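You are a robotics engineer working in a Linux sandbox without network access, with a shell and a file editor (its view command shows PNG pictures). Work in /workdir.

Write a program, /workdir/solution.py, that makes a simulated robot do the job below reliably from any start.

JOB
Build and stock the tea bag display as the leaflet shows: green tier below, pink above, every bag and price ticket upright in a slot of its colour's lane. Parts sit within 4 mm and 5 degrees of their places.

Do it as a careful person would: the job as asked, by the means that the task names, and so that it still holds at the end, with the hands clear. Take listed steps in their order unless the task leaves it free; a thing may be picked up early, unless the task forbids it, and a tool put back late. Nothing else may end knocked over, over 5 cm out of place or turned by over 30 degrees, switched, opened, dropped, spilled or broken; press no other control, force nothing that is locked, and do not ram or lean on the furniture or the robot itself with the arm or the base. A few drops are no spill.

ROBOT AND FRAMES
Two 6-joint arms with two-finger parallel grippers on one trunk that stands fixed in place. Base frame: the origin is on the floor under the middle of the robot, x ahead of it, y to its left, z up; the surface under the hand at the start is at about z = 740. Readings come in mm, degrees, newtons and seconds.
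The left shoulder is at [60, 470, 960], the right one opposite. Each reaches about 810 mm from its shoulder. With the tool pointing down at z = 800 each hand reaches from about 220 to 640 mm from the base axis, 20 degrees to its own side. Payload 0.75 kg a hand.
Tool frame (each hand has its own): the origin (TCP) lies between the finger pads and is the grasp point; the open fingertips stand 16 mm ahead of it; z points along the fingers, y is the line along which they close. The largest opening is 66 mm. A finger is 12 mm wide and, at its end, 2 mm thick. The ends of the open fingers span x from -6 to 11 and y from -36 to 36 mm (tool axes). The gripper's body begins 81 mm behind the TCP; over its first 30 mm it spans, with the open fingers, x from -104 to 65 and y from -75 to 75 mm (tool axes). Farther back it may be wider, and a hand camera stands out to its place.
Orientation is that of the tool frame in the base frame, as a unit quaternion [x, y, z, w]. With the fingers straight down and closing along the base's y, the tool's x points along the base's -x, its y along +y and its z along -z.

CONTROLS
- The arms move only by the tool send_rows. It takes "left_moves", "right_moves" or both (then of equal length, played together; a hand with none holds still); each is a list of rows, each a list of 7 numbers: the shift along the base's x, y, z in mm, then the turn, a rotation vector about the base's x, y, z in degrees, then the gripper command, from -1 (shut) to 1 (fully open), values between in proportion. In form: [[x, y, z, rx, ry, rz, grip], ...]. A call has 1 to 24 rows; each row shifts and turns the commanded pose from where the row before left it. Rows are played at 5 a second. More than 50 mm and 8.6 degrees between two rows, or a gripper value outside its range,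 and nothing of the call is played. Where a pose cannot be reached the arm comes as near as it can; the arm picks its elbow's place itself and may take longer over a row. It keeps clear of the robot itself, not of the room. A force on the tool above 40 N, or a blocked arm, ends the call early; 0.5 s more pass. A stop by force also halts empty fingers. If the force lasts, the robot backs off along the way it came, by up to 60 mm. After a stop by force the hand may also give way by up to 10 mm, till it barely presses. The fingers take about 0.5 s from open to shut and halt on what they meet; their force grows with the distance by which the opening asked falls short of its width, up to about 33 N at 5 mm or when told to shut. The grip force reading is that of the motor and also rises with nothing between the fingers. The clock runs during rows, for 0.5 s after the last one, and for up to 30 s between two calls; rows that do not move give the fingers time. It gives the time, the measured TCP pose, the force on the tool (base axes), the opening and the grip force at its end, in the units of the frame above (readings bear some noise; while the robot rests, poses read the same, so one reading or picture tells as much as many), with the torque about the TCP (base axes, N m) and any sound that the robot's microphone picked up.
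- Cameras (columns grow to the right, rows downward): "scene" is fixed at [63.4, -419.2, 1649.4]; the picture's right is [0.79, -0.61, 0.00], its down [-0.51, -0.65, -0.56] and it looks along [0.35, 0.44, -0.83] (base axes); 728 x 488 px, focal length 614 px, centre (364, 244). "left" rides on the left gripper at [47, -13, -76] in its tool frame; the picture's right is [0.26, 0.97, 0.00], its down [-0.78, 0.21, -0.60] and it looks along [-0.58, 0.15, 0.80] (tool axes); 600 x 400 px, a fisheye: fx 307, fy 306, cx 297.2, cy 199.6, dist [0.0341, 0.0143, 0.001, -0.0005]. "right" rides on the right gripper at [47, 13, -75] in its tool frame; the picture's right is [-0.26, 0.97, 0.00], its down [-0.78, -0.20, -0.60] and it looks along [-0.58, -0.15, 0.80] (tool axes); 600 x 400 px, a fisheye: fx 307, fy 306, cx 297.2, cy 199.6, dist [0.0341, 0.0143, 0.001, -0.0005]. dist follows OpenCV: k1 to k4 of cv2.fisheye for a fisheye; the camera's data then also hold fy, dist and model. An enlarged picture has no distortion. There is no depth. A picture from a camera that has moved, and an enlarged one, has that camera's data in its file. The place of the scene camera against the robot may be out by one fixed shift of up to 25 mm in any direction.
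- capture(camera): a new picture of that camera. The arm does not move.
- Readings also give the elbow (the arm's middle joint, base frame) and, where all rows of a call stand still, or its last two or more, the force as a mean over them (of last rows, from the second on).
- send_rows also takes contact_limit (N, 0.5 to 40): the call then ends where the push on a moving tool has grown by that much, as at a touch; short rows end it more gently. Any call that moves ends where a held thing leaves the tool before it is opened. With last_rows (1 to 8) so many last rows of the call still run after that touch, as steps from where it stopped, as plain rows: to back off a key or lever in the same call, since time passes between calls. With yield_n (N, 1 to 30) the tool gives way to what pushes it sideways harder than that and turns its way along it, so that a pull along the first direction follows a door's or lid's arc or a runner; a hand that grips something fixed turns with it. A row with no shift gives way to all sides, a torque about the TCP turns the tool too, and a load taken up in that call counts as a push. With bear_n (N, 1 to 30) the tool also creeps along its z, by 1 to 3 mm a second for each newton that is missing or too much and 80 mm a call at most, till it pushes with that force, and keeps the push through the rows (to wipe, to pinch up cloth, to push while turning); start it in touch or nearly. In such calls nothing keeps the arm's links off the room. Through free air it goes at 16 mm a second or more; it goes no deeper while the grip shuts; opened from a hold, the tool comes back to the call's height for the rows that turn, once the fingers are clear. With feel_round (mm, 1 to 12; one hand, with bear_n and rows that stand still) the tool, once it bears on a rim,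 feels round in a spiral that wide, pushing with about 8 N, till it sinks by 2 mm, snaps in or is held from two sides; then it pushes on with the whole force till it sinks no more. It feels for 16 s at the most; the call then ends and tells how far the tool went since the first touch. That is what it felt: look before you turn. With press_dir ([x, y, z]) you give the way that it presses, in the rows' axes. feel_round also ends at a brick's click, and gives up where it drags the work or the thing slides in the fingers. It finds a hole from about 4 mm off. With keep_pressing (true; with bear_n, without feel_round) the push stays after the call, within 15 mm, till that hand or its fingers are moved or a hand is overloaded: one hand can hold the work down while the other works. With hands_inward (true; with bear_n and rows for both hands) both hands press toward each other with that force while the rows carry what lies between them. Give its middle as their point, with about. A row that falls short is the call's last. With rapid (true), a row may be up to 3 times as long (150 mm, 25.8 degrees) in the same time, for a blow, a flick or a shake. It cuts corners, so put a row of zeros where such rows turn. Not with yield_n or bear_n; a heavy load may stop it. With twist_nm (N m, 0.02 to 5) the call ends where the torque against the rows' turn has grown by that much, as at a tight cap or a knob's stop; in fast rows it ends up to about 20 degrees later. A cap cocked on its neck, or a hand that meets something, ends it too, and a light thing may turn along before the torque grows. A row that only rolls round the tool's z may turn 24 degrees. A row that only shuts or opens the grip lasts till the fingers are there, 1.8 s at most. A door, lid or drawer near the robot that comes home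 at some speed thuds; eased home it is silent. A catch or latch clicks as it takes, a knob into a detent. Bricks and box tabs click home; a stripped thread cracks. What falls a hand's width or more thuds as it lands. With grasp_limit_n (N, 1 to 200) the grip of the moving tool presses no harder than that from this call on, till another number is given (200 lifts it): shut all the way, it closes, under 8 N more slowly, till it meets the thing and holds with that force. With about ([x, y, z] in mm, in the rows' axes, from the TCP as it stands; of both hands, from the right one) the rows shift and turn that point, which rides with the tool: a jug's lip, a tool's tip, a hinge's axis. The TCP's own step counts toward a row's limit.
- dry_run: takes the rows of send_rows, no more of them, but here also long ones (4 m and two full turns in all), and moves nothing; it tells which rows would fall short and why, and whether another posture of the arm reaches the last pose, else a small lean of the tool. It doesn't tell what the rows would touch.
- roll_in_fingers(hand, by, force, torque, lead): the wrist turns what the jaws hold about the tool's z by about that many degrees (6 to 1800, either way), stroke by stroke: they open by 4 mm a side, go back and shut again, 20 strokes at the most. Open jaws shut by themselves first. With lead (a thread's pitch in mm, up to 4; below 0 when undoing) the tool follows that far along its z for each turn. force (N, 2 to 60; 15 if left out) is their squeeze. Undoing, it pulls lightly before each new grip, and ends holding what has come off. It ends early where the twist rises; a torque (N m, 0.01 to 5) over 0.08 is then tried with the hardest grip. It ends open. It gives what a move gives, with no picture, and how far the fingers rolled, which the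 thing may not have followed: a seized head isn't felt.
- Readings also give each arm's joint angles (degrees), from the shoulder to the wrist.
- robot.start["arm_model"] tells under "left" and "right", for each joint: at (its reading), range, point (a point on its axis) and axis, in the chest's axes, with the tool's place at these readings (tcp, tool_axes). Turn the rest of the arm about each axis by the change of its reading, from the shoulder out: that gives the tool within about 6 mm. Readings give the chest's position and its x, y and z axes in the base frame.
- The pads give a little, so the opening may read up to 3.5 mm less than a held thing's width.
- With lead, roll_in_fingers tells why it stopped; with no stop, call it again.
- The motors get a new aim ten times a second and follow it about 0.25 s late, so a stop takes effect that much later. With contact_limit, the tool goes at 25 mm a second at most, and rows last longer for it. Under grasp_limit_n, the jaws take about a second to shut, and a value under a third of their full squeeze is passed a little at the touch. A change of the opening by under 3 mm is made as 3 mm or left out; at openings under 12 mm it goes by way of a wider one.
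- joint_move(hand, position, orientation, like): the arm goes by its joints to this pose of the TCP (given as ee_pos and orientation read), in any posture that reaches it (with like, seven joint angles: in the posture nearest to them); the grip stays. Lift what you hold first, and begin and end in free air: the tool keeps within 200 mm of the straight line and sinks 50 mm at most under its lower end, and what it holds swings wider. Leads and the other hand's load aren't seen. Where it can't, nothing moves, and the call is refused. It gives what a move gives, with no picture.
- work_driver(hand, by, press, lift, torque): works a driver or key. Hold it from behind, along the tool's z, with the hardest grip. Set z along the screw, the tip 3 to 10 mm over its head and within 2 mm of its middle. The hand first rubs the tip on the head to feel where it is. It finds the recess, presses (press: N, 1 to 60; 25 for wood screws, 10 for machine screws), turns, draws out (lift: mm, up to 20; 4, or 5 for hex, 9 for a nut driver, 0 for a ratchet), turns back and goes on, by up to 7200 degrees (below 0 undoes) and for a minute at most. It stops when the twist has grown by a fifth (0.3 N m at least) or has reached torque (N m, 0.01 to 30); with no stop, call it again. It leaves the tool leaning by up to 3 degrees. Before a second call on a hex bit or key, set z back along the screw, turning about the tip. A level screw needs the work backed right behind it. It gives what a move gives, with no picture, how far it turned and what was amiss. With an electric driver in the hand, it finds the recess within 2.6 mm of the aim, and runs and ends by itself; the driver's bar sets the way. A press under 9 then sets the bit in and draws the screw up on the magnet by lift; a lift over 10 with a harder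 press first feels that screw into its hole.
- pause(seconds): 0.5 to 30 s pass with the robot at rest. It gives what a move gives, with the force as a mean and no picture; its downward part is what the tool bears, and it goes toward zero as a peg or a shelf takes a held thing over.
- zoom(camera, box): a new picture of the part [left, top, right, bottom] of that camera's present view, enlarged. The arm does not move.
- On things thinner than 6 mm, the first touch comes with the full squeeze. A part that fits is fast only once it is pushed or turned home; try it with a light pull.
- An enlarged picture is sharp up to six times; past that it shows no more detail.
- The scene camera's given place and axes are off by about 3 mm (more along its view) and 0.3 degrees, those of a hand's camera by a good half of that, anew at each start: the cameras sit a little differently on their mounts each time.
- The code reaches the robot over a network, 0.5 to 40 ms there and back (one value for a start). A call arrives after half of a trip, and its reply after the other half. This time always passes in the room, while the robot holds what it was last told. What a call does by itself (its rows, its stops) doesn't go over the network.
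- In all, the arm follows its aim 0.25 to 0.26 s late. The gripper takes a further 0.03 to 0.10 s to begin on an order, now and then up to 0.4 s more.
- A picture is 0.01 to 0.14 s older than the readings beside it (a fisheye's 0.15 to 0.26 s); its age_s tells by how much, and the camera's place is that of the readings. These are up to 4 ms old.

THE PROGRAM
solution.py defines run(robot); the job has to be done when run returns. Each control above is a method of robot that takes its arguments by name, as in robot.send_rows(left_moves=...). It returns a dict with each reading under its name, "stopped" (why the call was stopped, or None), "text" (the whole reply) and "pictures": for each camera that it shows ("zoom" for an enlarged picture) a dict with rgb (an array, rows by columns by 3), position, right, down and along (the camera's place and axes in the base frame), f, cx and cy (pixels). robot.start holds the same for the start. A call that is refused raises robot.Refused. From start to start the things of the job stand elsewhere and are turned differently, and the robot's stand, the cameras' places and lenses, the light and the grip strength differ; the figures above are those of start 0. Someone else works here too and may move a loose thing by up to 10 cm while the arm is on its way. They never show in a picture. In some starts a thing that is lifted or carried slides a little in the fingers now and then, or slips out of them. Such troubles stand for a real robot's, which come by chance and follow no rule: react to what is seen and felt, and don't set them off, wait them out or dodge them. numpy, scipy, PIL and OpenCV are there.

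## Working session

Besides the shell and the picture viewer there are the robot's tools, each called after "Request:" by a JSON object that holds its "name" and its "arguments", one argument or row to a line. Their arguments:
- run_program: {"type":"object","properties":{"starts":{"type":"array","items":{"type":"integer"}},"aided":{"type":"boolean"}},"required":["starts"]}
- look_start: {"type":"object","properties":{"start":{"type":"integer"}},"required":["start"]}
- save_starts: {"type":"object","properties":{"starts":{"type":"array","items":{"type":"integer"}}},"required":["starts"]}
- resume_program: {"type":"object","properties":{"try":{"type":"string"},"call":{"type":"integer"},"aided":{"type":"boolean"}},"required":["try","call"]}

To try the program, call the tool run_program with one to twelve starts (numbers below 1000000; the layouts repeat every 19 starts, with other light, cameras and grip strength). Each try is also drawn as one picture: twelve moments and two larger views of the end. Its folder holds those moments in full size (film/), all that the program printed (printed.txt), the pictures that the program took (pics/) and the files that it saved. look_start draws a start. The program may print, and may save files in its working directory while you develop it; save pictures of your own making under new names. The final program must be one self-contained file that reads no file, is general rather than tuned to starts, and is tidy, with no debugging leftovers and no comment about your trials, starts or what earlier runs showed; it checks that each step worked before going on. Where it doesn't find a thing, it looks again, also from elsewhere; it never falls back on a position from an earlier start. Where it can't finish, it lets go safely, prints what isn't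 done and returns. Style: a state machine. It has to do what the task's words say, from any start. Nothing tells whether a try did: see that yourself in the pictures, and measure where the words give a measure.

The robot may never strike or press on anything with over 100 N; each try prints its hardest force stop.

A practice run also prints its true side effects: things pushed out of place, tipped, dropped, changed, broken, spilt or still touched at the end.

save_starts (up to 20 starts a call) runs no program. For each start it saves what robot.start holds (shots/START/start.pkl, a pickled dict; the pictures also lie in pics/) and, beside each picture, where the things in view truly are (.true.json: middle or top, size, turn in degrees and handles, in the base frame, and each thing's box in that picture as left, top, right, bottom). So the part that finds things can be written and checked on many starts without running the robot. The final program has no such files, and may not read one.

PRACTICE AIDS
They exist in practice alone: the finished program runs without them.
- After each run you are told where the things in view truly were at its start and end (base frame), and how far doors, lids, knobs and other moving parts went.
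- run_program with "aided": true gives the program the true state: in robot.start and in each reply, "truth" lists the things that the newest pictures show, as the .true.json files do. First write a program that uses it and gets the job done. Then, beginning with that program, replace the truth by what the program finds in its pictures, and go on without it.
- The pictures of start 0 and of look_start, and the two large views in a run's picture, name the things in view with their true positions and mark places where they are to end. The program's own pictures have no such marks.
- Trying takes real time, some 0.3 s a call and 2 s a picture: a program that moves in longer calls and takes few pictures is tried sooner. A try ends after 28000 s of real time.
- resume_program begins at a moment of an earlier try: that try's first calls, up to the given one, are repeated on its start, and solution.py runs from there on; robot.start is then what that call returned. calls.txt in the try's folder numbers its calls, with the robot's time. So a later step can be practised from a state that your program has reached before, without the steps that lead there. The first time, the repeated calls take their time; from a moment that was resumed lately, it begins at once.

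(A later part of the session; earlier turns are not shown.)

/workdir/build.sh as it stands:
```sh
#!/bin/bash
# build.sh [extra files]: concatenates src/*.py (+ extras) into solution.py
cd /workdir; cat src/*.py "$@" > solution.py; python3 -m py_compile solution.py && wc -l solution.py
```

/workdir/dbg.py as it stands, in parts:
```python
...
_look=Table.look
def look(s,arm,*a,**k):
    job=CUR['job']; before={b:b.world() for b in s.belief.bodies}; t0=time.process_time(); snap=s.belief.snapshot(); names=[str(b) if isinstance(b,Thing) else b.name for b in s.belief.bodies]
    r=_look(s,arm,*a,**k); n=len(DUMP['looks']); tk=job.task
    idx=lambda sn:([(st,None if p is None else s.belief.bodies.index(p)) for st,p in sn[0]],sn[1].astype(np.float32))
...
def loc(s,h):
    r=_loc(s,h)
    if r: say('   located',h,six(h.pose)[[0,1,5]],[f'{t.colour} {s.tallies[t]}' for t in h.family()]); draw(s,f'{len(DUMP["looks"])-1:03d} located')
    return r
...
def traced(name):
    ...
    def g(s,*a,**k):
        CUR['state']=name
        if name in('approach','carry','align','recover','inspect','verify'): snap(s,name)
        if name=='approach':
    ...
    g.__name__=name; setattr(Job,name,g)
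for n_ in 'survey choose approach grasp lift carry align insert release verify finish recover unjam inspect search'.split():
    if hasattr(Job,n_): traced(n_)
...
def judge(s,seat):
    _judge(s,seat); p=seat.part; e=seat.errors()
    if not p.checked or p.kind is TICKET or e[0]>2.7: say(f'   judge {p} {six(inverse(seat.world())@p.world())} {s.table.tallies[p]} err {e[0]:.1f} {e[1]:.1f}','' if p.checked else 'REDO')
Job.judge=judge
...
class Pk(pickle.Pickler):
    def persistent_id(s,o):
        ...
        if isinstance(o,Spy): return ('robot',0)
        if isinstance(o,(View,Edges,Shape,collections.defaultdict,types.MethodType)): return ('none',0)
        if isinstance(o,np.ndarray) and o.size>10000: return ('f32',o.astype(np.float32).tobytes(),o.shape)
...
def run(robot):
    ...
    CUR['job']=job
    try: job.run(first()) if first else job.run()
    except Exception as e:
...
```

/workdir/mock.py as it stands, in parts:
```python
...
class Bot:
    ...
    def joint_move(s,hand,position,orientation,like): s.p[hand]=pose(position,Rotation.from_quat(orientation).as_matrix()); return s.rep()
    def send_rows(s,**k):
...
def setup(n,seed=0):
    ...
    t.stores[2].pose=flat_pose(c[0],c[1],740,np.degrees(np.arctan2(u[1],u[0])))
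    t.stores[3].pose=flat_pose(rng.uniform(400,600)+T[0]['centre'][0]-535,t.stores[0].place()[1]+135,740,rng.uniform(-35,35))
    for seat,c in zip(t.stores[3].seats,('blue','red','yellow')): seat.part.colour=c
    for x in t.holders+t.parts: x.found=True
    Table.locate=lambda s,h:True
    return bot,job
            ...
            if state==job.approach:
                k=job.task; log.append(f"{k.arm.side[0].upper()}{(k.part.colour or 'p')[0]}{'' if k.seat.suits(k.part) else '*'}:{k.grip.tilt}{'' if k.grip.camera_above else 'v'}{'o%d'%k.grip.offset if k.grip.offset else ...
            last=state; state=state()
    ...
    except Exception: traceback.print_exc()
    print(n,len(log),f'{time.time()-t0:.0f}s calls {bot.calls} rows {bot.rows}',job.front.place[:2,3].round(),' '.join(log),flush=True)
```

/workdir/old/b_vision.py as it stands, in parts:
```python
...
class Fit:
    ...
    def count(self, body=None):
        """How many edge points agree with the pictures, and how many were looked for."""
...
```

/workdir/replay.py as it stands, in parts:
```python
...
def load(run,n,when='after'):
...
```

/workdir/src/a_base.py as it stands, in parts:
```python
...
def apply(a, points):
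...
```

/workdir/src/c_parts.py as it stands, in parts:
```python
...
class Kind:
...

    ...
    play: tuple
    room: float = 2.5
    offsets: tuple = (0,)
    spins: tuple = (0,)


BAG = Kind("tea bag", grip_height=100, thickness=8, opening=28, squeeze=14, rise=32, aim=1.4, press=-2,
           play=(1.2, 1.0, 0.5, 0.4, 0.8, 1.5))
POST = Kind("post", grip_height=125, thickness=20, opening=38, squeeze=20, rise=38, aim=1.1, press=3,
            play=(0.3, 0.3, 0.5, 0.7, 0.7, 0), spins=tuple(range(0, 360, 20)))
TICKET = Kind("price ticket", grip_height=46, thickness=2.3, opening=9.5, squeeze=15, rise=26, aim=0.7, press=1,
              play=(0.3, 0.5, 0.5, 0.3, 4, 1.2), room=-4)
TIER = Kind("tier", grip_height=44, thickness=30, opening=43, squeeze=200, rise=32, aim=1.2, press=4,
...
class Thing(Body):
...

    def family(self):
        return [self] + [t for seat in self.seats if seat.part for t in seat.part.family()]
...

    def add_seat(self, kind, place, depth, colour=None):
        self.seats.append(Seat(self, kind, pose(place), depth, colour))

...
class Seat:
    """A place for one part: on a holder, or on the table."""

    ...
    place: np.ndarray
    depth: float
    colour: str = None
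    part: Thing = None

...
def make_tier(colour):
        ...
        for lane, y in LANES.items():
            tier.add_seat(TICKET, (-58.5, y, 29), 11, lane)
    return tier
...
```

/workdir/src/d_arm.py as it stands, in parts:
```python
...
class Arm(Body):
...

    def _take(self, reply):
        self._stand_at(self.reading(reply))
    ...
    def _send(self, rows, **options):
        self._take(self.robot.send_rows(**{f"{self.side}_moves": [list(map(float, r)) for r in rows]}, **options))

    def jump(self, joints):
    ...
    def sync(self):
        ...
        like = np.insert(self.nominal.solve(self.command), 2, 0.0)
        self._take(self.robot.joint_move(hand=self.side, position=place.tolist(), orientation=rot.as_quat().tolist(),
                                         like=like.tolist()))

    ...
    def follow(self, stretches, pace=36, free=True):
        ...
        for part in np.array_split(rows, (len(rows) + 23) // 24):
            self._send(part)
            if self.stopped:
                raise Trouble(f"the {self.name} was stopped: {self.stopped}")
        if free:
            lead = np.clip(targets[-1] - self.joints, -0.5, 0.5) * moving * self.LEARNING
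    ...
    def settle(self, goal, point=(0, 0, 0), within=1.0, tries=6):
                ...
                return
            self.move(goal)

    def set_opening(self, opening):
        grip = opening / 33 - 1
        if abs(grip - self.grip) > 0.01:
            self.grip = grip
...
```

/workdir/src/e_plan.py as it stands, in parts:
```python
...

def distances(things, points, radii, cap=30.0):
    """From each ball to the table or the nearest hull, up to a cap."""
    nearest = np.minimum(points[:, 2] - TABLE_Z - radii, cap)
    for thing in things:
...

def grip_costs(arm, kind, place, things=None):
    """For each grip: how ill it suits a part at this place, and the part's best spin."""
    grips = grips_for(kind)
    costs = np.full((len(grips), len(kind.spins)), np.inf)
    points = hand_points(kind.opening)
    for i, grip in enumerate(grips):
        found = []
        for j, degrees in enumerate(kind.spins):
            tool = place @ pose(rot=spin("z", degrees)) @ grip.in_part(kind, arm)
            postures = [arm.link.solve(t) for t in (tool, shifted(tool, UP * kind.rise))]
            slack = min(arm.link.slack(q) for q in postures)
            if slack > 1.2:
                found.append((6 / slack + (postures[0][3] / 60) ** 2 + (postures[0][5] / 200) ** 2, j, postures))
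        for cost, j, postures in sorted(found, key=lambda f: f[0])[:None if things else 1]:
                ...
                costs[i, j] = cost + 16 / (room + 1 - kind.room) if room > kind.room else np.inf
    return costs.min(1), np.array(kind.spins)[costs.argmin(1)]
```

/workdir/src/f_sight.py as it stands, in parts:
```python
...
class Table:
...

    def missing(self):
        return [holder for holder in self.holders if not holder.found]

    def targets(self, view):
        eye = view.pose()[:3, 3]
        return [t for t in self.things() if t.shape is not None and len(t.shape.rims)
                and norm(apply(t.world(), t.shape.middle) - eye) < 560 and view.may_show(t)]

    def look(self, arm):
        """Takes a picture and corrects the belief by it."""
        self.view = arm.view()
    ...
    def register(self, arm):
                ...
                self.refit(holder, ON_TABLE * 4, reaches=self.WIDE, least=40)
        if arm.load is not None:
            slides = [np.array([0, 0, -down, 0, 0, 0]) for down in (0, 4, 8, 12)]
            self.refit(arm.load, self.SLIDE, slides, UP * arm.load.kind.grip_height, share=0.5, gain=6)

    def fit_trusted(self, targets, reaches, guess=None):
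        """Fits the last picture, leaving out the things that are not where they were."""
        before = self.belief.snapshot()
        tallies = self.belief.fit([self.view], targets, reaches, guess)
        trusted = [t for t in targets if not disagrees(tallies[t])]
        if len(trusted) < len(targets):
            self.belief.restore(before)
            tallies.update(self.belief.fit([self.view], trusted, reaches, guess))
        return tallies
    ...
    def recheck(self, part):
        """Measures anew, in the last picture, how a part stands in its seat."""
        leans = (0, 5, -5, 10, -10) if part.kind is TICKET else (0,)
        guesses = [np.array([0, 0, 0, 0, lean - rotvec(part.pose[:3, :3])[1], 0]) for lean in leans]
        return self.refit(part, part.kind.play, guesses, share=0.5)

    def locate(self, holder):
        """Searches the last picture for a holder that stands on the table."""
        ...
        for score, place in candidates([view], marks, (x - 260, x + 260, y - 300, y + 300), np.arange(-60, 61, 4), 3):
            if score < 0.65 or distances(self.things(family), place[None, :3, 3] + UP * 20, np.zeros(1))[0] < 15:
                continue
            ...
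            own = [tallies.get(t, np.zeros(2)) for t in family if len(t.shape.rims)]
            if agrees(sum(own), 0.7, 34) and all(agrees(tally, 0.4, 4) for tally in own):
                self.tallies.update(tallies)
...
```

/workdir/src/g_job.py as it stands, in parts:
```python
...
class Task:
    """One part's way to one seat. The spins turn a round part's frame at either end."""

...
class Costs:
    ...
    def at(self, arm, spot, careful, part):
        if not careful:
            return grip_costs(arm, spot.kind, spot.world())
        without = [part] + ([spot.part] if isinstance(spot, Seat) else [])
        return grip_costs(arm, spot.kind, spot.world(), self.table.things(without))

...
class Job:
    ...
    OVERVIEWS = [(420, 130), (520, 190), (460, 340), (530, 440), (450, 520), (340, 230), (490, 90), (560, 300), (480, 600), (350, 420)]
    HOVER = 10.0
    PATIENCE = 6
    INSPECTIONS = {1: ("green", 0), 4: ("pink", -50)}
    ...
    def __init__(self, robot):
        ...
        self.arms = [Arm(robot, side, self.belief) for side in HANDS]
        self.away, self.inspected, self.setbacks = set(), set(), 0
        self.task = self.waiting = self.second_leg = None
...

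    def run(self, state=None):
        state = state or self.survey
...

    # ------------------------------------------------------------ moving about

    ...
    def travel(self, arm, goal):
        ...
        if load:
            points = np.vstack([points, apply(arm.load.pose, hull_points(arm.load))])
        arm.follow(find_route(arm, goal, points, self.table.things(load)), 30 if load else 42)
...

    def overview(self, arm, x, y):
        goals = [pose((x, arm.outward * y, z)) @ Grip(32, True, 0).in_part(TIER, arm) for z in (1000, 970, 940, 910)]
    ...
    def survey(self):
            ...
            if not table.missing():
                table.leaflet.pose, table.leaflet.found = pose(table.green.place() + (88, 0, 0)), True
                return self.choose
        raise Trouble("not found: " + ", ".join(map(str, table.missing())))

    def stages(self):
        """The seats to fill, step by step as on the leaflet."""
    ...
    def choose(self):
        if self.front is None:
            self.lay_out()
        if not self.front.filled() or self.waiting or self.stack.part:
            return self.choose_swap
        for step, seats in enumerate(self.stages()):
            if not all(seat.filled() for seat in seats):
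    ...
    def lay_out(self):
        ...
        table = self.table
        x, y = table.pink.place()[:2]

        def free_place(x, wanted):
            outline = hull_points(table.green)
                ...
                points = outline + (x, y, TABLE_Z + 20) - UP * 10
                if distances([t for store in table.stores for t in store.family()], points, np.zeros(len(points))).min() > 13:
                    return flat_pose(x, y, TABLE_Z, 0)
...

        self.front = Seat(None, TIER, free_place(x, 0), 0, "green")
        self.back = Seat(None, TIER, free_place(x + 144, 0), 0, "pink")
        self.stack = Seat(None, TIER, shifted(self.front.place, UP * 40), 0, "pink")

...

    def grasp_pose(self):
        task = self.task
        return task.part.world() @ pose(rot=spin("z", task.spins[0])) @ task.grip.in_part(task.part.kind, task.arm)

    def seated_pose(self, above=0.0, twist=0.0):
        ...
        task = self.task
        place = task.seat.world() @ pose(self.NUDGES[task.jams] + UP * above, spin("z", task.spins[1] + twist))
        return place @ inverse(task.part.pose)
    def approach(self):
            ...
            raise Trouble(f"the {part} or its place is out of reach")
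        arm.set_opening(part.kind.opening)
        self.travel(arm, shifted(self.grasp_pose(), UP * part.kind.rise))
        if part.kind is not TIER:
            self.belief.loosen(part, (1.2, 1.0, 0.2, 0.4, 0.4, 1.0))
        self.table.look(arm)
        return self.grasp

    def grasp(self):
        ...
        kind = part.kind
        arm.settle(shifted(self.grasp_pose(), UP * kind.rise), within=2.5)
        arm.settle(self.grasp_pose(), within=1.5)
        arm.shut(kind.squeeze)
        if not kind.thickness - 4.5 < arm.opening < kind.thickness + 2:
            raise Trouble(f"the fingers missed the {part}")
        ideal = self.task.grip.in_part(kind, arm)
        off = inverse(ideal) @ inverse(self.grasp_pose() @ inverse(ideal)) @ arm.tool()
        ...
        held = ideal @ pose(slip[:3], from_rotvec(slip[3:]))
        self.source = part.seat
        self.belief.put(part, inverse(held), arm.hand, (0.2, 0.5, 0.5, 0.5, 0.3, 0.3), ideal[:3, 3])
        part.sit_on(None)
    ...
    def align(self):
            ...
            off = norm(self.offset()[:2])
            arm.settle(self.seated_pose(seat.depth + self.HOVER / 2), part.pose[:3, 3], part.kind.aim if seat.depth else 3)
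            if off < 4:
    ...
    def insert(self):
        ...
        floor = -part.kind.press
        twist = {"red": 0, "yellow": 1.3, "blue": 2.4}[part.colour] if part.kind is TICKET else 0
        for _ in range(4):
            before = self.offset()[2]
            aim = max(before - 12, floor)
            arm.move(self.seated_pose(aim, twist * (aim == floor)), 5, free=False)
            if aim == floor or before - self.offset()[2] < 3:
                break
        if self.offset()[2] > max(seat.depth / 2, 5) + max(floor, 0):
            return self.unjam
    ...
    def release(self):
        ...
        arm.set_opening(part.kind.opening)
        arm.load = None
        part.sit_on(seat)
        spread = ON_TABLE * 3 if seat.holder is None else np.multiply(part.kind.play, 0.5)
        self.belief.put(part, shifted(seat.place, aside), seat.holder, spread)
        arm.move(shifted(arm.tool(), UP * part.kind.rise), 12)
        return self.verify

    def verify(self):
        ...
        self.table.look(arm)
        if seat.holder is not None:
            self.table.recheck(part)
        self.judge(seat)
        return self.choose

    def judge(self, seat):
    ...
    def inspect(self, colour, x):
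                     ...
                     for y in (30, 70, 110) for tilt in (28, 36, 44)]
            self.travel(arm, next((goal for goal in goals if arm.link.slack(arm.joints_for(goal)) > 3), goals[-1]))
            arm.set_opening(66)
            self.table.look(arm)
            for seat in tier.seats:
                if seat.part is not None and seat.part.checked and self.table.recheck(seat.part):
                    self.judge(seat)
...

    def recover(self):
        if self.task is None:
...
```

```bash
cd /workdir; python3 - <<'E'
def sub(f,*pairs):
    s=open(f).read()
    for a,b in pairs:
        assert s.count(a)==1,(f,a,s.count(a)); s=s.replace(a,b)
    open(f,'w').write(s)
sub('src/c_parts.py',
('''    room: float = 2.5
    offsets: tuple = (0,)
    spins: tuple = (0,)
''','''    room: float = 2.5
    twist: float = 0.0
    offsets: tuple = (0,)
    spins: tuple = (0,)
    leans: tuple = (0,)
'''),
('squeeze=14, rise=32, aim=1.4, press=-2,\n           play=(1.2, 1.0, 0.5, 0.4, 0.8, 1.5))','squeeze=14, rise=35, aim=1.4, press=-2,\n           play=(1.2, 1.0, 0.5, 0.4, 0.8, 1.5), leans=(0, 5))'),
('rise=38, aim=1.1, press=3','rise=38, aim=1.1, press=5'),
('''opening=9.5, squeeze=15, rise=26, aim=0.7, press=1,
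              play=(0.3, 0.5, 0.5, 0.3, 4, 1.2), room=-4)''','''opening=26, squeeze=15, rise=28, aim=0.7, press=1,
              play=(0.3, 0.5, 0.5, 0.3, 4, 1.2), room=-4, twist=2, leans=(0, 4, 8))'''),
('''    def family(self):''','''    @property
    def opening(self):
        return self.kind.opening if self.seat is None else self.seat.opening

    def family(self):'''),
('''    def add_seat(self, kind, place, depth, colour=None):
        self.seats.append(Seat(self, kind, pose(place), depth, colour))''','''    def add_seat(self, kind, place, depth, colour=None, opening=None):
        self.seats.append(Seat(self, kind, pose(place), depth, opening or kind.opening, colour))'''),
('''    """A place for one part: on a holder, or on the table."""''','''    """A place for one part: on a holder, or on the table. The fingers have room for `opening` there."""'''),
('''    depth: float
    colour: str = None''','''    depth: float
    opening: float
    colour: str = None'''),
('(-58.5, y, 29), 11, lane)','(-58.5, y, 29), 11, lane, opening=9.5)'),
)
sub('src/e_plan.py',
('''def grip_costs(arm, kind, place, things=None):
    """For each grip: how ill it suits a part at this place, and the part's best spin."""
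    grips = grips_for(kind)
    costs = np.full((len(grips), len(kind.spins)), np.inf)
    points = hand_points(kind.opening)
    for i, grip in enumerate(grips):
        found = []
        for j, degrees in enumerate(kind.spins):
            tool = place @ pose(rot=spin("z", degrees)) @ grip.in_part(kind, arm)
''','''def grip_costs(arm, spot, things=None):
    """For each grip: how ill it suits a part or a seat, and the best turn of the part's frame.

    A round part may be spun; a part that is picked up may be tipped towards the robot in its slot.
    """
    kind, grips, points = spot.kind, grips_for(spot.kind), hand_points(spot.opening)
    angles = list(itertools.product(kind.spins, kind.leans if isinstance(spot, Thing) else (0,)))
    turns = np.array([pose(rot=spin("z", about) @ spin("y", -lean)) for about, lean in angles])
    costs = np.full((len(grips), len(turns)), np.inf)
    for i, grip in enumerate(grips):
        found = []
        for j, (_, lean) in enumerate(angles):
            tool = spot.world() @ turns[j] @ grip.in_part(kind, arm)
'''),
("found.append((6 / slack + (postures[0][3] / 60) ** 2 + (postures[0][5] / 200) ** 2, j, postures))",
 "found.append((6 / slack + lean + (postures[0][3] / 60) ** 2 + (postures[0][5] / 200) ** 2, j, postures))"),
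("return costs.min(1), np.array(kind.spins)[costs.argmin(1)]","return costs.min(1), turns[costs.argmin(1)]"),
)
sub('src/d_arm.py',
('''    def _take(self, reply):''','''    def holds(self):
        return 0.6 * self.load.kind.thickness < self.opening < self.load.kind.thickness + 2

    def take(self, reply):'''),
('''        self._take(self.robot.send_rows(**{f"{self.side}_moves": [list(map(float, r)) for r in rows]}, **options))
''','''        self.take(self.robot.send_rows(**{f"{self.side}_moves": [list(map(float, r)) for r in rows]}, **options))
        if self.stopped:
            raise Trouble(f"the {self.name} was stopped: {self.stopped}")
        if self.load is not None and not self.holds():
            raise Trouble(f"the {self.load} has left the fingers")
'''),
('''        self._take(self.robot.joint_move(hand=self.side, position=place.tolist(), orientation=rot.as_quat().tolist(),
                                         like=like.tolist()))''','''        self.take(self.robot.joint_move(hand=self.side, position=place.tolist(), orientation=rot.as_quat().tolist(),
                                        like=like.tolist()))'''),
('''            self._send(part)
            if self.stopped:
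                raise Trouble(f"the {self.name} was stopped: {self.stopped}")
''','''            self._send(part)
'''),
('''            self.move(goal)

    def set_opening''','''            self.move(goal)
            if tried and norm(gap(self.tool(), goal)[:3]) > 6:
                raise Trouble(f"something holds up the {self.name}")

    def set_opening'''),
)
sub('src/f_sight.py',
('''    def missing(self):
        return [holder for holder in self.holders if not holder.found]
''','''    def missing(self):
        return [t for t in self.holders + self.parts if not t.found and t.parent is None]

    def lose(self, thing):
        """Notes that a thing is no longer where it was."""
        self.belief.put(thing, thing.world(), None, ON_TABLE)
        thing.sit_on(None)
        for member in thing.family():
            member.found = False
'''),
('''        if arm.load is not None:
            slides = [np.array([0, 0, -down, 0, 0, 0]) for down in (0, 4, 8, 12)]
            self.refit(arm.load, self.SLIDE, slides, UP * arm.load.kind.grip_height, share=0.5, gain=6)
''','''        if arm.load is not None:
            self.follow_slide(arm.load)

    def follow_slide(self, part):
        """A held part may have slid down in the fingers."""
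        before, tallies, height = self.belief.snapshot(), self.tallies, part.place()[2]
        slides = [np.array([0, 0, -down, 0, 0, 0]) for down in (0, 4, 8, 12)]
        self.refit(part, self.SLIDE, slides, UP * part.kind.grip_height, share=0.5, gain=6)
        if part.kind is not TIER and part.place()[2] > height - 2.5:
            self.belief.restore(before)
            self.tallies = tallies
'''),
('''        """Measures anew, in the last picture, how a part stands in its seat."""
''','''        """Measures anew, in the last picture, how a part stands. False if it does not show there."""
        if part.parent is None:
            return self.refit(part, ON_TABLE * 3, reaches=self.WIDE, share=0.45)
'''),
("return self.refit(part, part.kind.play, guesses, share=0.5)","return self.refit(part, part.kind.play, guesses, share=0.45)"),
('''    def locate(self, holder):''','''    def find(self, thing):
        return self.find_seated(thing) or (thing in self.holders and self.locate(thing))

    def find_seated(self, part):
        """Tries a lost part in each empty seat that the last picture shows."""
        fits, before = [], self.belief.snapshot()
        seats = [seat for holder in self.holders if holder.found for seat in holder.seats]
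        for seat in (seat for seat in seats if seat.kind is part.kind and seat.part is None):
            part.found = True
            self.belief.put(part, seat.place, seat.holder, self.IN_SEAT)
            self.tallies[part] = np.zeros(2, int)
            if self.view.may_show(part) and self.recheck(part) and agrees(self.tallies[part], 0.7, 14):
                fits.append((self.merit([part]), seat, self.belief.snapshot()))
            self.belief.restore(before)
        part.found = bool(fits)
        if fits:
            _, seat, after = max(fits, key=lambda fit: fit[0])
            self.belief.restore(after)
            part.sit_on(seat)
        return part.found

    def locate(self, holder):'''),
("if agrees(sum(own), 0.7, 34) and","if agrees(sum(own), 0.7, min(34, 11 * len(own)) if holder in self.stores else 60) and"),
)
s=open('src/g_job.py').read()
a=s.index('    def run(self, state=None):'); b=s.index('    # ------------------------------------------------------------ moving about')
s=s[:a]+'''    def run(self, state):
        while state is not None:
            try:
                state = state()
            except (Trouble, self.robot.Refused) as trouble:
                print(f"Setback: {trouble}")
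                self.setbacks += 1
                state = self.recover if self.setbacks <= self.PATIENCE else None if self.given_up else self.give_up
        self.report()

'''+s[b:]
a=s.index('    def overview(self, arm, x, y):'); b=s.index('    def stages(self):')
s=s[:a]+'''    def viewpoint(self, arm, goals):
        """Looks from the first of these poses that is in reach and clear of everything."""
        for goal in goals:
            joints = arm.joints_for(goal)
            if arm.link.slack(joints) > 2 and clearances(arm, [joints], hand_points(66), self.table.things())[0] > 12:
                self.travel(arm, goal)
                arm.set_opening(66)
                self.table.look(arm)
                return True
        return False

    def overview(self, arm, x, y, heights=(1000, 970, 940, 910, 1050)):
        if self.viewpoint(arm, [pose((x, y, z)) @ Grip(32, True, 0).in_part(TIER, arm) for z in heights]):
            for thing in self.table.missing():
                if self.table.find(thing) and thing.seat is not None:
                    self.judge(thing.seat)

    def back_off(self, arm):
        """Takes the tool straight up, as far as it can go."""
        for rise in (35, 25, 15):
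            if arm.line(arm.tool(), shifted(arm.tool(), UP * rise)) is not None:
                return arm.move(shifted(arm.tool(), UP * rise))

    # ------------------------------------------------------------ states: what to do

    def survey(self):
        for arm in self.arms:
            arm.jump(arm.joints_for(self.rest_pose(arm)))
        for arm in self.arms:
            for x, y in self.OVERVIEWS[:5]:
                self.overview(arm, x, arm.outward * y)
        return self.choose

    def search(self):
        """Looks for what is missing: first where it was last, then all over the table."""
        thing = self.table.missing()[0]
        x, y = thing.place()[:2]
        free = sorted((arm for arm in self.arms if arm.load is None), key=lambda arm: -arm.outward * y)
        near = [(arm, x + ahead, y + arm.outward * aside, (910, 940, 970, 1000, 1050))
                for arm in free for ahead, aside in ((0, 20), (-70, 80), (60, 80), (0, -60)) if x > 0]
        far = [(arm, x, arm.outward * y) for arm in free for x, y in self.OVERVIEWS[::-1]]
        for spot in near + far:
            self.overview(*spot)
            if thing.found:
                return self.choose
        print(f"The {thing} was not found.")
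        return self.give_up

'''+s[b:]
a=s.index('    def recover(self):')
s=s[:a]+'''    # ------------------------------------------------------------ states: trouble, and the end

    def recover(self):
        """Finds out what the hands still hold, and goes on from there."""
        reply, task, self.second_leg = self.robot.pause(seconds=1), self.task, None
        for arm in self.arms:
            arm.take(reply)
            if arm.load is not None and not arm.holds():
                self.table.lose(arm.load)
                arm.load = None
        if self.waiting and self.waiting.arm.load is None:
            self.waiting = None
        if task is None:
            return self.choose
        self.task = task if task.arm.load else None
        if task.arm.load is None:
            task.arm.set_opening(task.part.opening)
        self.back_off(task.arm)
        return self.carry if self.task and task is not self.waiting else self.choose

    def give_up(self):
        """Sets down what the hands hold, and takes them away."""
        self.given_up = True
        for task in (self.task, self.waiting):
            if task is not None and task.arm.load is not None:
                self.set_down(task.arm)
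        return self.finish

    def set_down(self, arm):
        part = arm.load
        outline, things = apply(part.world(), hull_points(part)), self.table.things(part.family())
        down = TABLE_Z + 1 - outline[:, 2].min()
        shifts = [np.array([x, y, down]) for x in range(-400, 401, 20) for y in range(-500, 501, 20)]
        for shift in sorted(shifts, key=norm):
            goal, points = shifted(arm.tool(), shift), outline + shift + UP * 15
            if (abs(points[:, 0].mean() - self.front.place[0, 3] - 100) < 110
                    and arm.line(shifted(goal, UP * 30), goal) is not None
                    and distances(things, np.vstack([points, apply(goal, hand_points(66))]), np.zeros(1)).min() > 10):
                self.travel(arm, shifted(goal, UP * 30))
                arm.move(goal, 5, free=False)
                break
        arm.load = None
        arm.set_opening(part.kind.opening)
        self.table.lose(part)
        self.back_off(arm)

    def finish(self):
        for arm in list(self.away):
            self.rest(arm)

    def report(self):
        names = ("green tier's bags", "posts", "pink tier on the posts", "pink tier's bags", "price tickets")
        counts = [(name, sum(seat.filled() and seat.holds_well() for seat in seats), len(seats))
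                  for name, seats in zip(names, self.stages())]
        undone = [f"{name} ({done} of {count} in place)" for name, done, count in counts if done < count]
        print("Not done: " + "; ".join(undone) if undone else "The display is built and stocked.")


def run(robot):
    job = Job(robot)
    job.run(job.survey)
'''
open('src/g_job.py','w').write(s)
sub('src/g_job.py',
('''The spins turn a round part's frame at either end."""''','''The turns are those of the part's frame at either end."""'''),
('    spins: tuple\n','    turns: tuple\n'),
("return grip_costs(arm, spot.kind, spot.world())\n","return grip_costs(arm, spot)\n"),
("grip_costs(arm, spot.kind, spot.world(), self.table.things(without))","grip_costs(arm, spot, self.table.things(without))"),
("HOVER = 10.0\n    PATIENCE = 6","HOVER = 15.0\n    PATIENCE = 12"),
("self.away, self.inspected, self.setbacks = set(), set(), 0","self.away, self.inspected, self.setbacks, self.given_up = set(), set(), 0, False"),
('''        if self.front is None:
            self.lay_out()
        if not self.front.filled() or self.waiting or self.stack.part:
            return self.choose_swap
''','''        if self.table.missing():
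            return self.search
        if self.front is None:
            self.lay_out()
        built = all(seat.filled() for seat in self.stages()[1])
        if not self.front.filled() or not (self.back.filled() or built):
            return self.choose_swap
'''),
('''        x, y = table.pink.place()[:2]

''','''        table.leaflet.pose, table.leaflet.found = pose(table.green.place() + (88, 0, 0)), True
        x = table.pink.place()[0]

'''),
('''free_place(x, 0), 0, "green")''','''free_place(x, 0), 0, TIER.opening, "green")'''),
('''free_place(x + 144, 0), 0, "pink")''','''free_place(x + 144, 0), 0, TIER.opening, "pink")'''),
('''UP * 40), 0, "pink")''','''UP * 40), 0, TIER.opening, "pink")'''),
('''    def grasp_pose(self):
        task = self.task
        return task.part.world() @ pose(rot=spin("z", task.spins[0])) @ task.grip.in_part(task.part.kind, task.arm)
''','''    def grasp_pose(self, above=0.0):
        task = self.task
        return task.part.world() @ task.turns[0] @ pose(UP * above) @ task.grip.in_part(task.part.kind, task.arm)
'''),
('''pose(self.NUDGES[task.jams] + UP * above, spin("z", task.spins[1] + twist))''','''pose(self.NUDGES[task.jams] + UP * above, spin("z", twist)) @ task.turns[1]'''),
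('''        arm.set_opening(part.kind.opening)
        self.travel(arm, shifted(self.grasp_pose(), UP * part.kind.rise))
        if part.kind is not TIER:
            self.belief.loosen(part, (1.2, 1.0, 0.2, 0.4, 0.4, 1.0))
        self.table.look(arm)
        return self.grasp
''','''        arm.set_opening(part.opening)
        self.travel(arm, self.grasp_pose(part.kind.rise))
        self.table.look(arm)
        if self.table.recheck(part):
            return self.grasp
        holder = part.parent
        self.table.lose(holder if holder and not agrees(self.table.tally(holder.family()), 0.4) else part)
        raise Trouble(f"the {part} is not where it was")
'''),
('''        arm.settle(shifted(self.grasp_pose(), UP * kind.rise), within=2.5)
        arm.settle(self.grasp_pose(), within=1.5)
        arm.shut(kind.squeeze)
        if not kind.thickness - 4.5 < arm.opening < kind.thickness + 2:
            raise Trouble(f"the fingers missed the {part}")
''','''        arm.settle(self.grasp_pose(kind.rise), within=2.5)
        if part.opening < kind.opening:
            arm.settle(self.grasp_pose(19), within=0.9)
        arm.settle(self.grasp_pose(), within=1.5)
        arm.shut(kind.squeeze)
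        if not arm.holds(part):
            raise Trouble(f"the fingers missed the {part}")
'''),
("        self.source = part.seat\n",""),
("self.seated_pose(seat.depth + self.HOVER / 2)","self.seated_pose(seat.depth + self.HOVER / 3)"),
('''        twist = {"red": 0, "yellow": 1.3, "blue": 2.4}[part.colour] if part.kind is TICKET else 0
''',''),
("self.seated_pose(aim, twist * (aim == floor))","self.seated_pose(aim, part.kind.twist * (aim == floor))"),
("if self.offset()[2] > max(seat.depth / 2, 5) + max(floor, 0):","if self.offset()[2] > (0.62 * seat.depth or 10):"),
('''        arm.set_opening(part.kind.opening)
        arm.load = None
        part.sit_on(seat)
''','''        arm.load = None
        part.sit_on(seat)
'''),
('''seat.holder, spread)
        arm.move(''','''seat.holder, spread)
        arm.set_opening(seat.opening)
        arm.move('''),
('''        if seat.holder is not None:
            self.table.recheck(part)
        self.judge(seat)
        return self.choose
''','''        if self.table.recheck(part):
            self.judge(seat)
        else:
            self.table.lose(part)
        return self.choose
'''),
('''            self.travel(arm, next((goal for goal in goals if arm.link.slack(arm.joints_for(goal)) > 3), goals[-1]))
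            arm.set_opening(66)
            self.table.look(arm)
            for seat in tier.seats:
''','''            for seat in tier.seats if self.viewpoint(arm, goals) else ():
'''),
("            points = np.vstack([points, apply(arm.load.pose, hull_points(arm.load))])","            outline = hull_points(arm.load)\n            points = np.vstack([points, apply(arm.load.pose, outline - UP * 6 * (outline[:, 2:] < 1))])"),
)
sub('src/d_arm.py',
('''    def holds(self):
        return 0.6 * self.load.kind.thickness < self.opening < self.load.kind.thickness + 2''','''    def holds(self, part):
        return 0.6 * part.kind.thickness < self.opening < part.kind.thickness + 2'''),
("not self.holds():","not self.holds(self.load):"))
sub('src/g_job.py',("not arm.holds():","not arm.holds(arm.load):"))
sub('src/e_plan.py',("    nearest = np.minimum(points[:, 2] - TABLE_Z - radii, cap)","    radii = np.broadcast_to(radii, len(points))\n    nearest = np.minimum(points[:, 2] - TABLE_Z - radii, cap)"),
("def distances(things, points, radii, cap=30.0):","def distances(things, points, radii=0.0, cap=30.0):"))
sub('src/g_job.py',(", np.zeros(1)).min() > 10",").min() > 10"),(", points, np.zeros(len(points))).min() > 13",", points).min() > 13"))
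sub('src/f_sight.py',(" + UP * 20, np.zeros(1))[0]"," + UP * 20)[0]"))
sub('dbg.py',
("    r=_look(s,arm,*a,**k); n=","    _look(s,arm,*a,**k); r=collections.defaultdict(lambda:np.zeros(2,int),s.tallies); n="),
("try: job.run(first()) if first else job.run()","try: job.run(first() if first else job.survey)"),
("recover unjam inspect search'","recover unjam inspect search give_up'"),
("{s.table.tallies[p]} err","{s.table.tally([p])} err"),
("if name in('approach','carry','align','recover','inspect','verify')","if name in('approach','carry','align','recover','inspect','verify','search')"),
("{s.tallies[t]}' for t in h.family()","{s.tally([t])}' for t in h.family()"),
("if isinstance(o,(View,Edges,Shape,collections.defaultdict,types.MethodType))","if isinstance(o,(View,Edges,Shape,types.MethodType))"),
)
sub('mock.py',("    Table.locate=lambda s,h:True","    Table.find=lambda s,h:True"),
("t.stores[3].pose=flat_pose(rng.uniform(400,600)+T[0]['centre'][0]-535,","t.stores[3].pose=flat_pose(rng.choice([340,600,600])+T[0]['centre'][0]-535,"),
("{'o%d'%k.grip.offset if k.grip.offset else ''}","{'o%d'%k.grip.offset if k.grip.offset else ''}{'L%.0f'%lean_of(k.turns[0]) if lean_of(k.turns[0])>1 else ''}"),
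("' '.join(log),flush=True)","' '.join(l for l in log if '!' in l or 'L' in l[1:] or '*' in l or float(l[l.index('(')+1:-1])>14),flush=True)"))
E
./build.sh dbg.py; (python3 mock.py 0 1 2 3 4 5 6 7 8 9 > o1.txt 2>&1 & python3 mock.py 10 11 12 13 14 15 16 17 18 > o2.txt 2>&1; wait); cat o1.txt o2.txt | cut -c1-220
```

```text
1898 solution.py
0 24 46s calls 425 rows 3688 [365.  30.] 
1 22 41s calls 394 rows 3454 [352. -22.] 
2 22 38s calls 384 rows 3374 [362.   1.] 
3 24 34s calls 387 rows 3366 [409. -26.] Ly:0(inf) !!! approach the yellow price ticket or its place is out of reach
4 23 41s calls 405 rows 3530 [376. -25.] 
5 24 40s calls 421 rows 3676 [380.  37.] 
6 22 41s calls 395 rows 3486 [360. -24.] 
7 25 52s calls 446 rows 3915 [353.  76.] 
8 22 38s calls 391 rows 3444 [362.  -1.] 
9 24 42s calls 426 rows 3695 [367.  37.] Lr:22L5(12)
10 24 34s calls 385 rows 3377 [424. -35.] Rg:28vo-72(26) Lr:8L4(11) Ly:0(inf) !!! approach the yellow price ticket or its place is out of reach
11 22 43s calls 386 rows 3331 [360.  13.] 
12 23 39s calls 411 rows 3529 [370. -44.] 
13 22 37s calls 384 rows 3303 [374.   0.] 
14 24 42s calls 425 rows 3689 [413.  23.] 
15 24 42s calls 422 rows 3692 [360. -98.] Lb*:22(3) Lb:45(15)
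16 22 40s calls 392 rows 3440 [372.   0.] 
17 26 53s calls 458 rows 3990 [349.  97.] Rr*:22(3)
18 22 41s calls 395 rows 3457 [357. -15.] 
```

```bash
cd /workdir; sed -i 's/leans=(0, 4, 8))/leans=(0, 4, 8, 13))/' src/c_parts.py; ./build.sh dbg.py
```

```text
1898 solution.py
```

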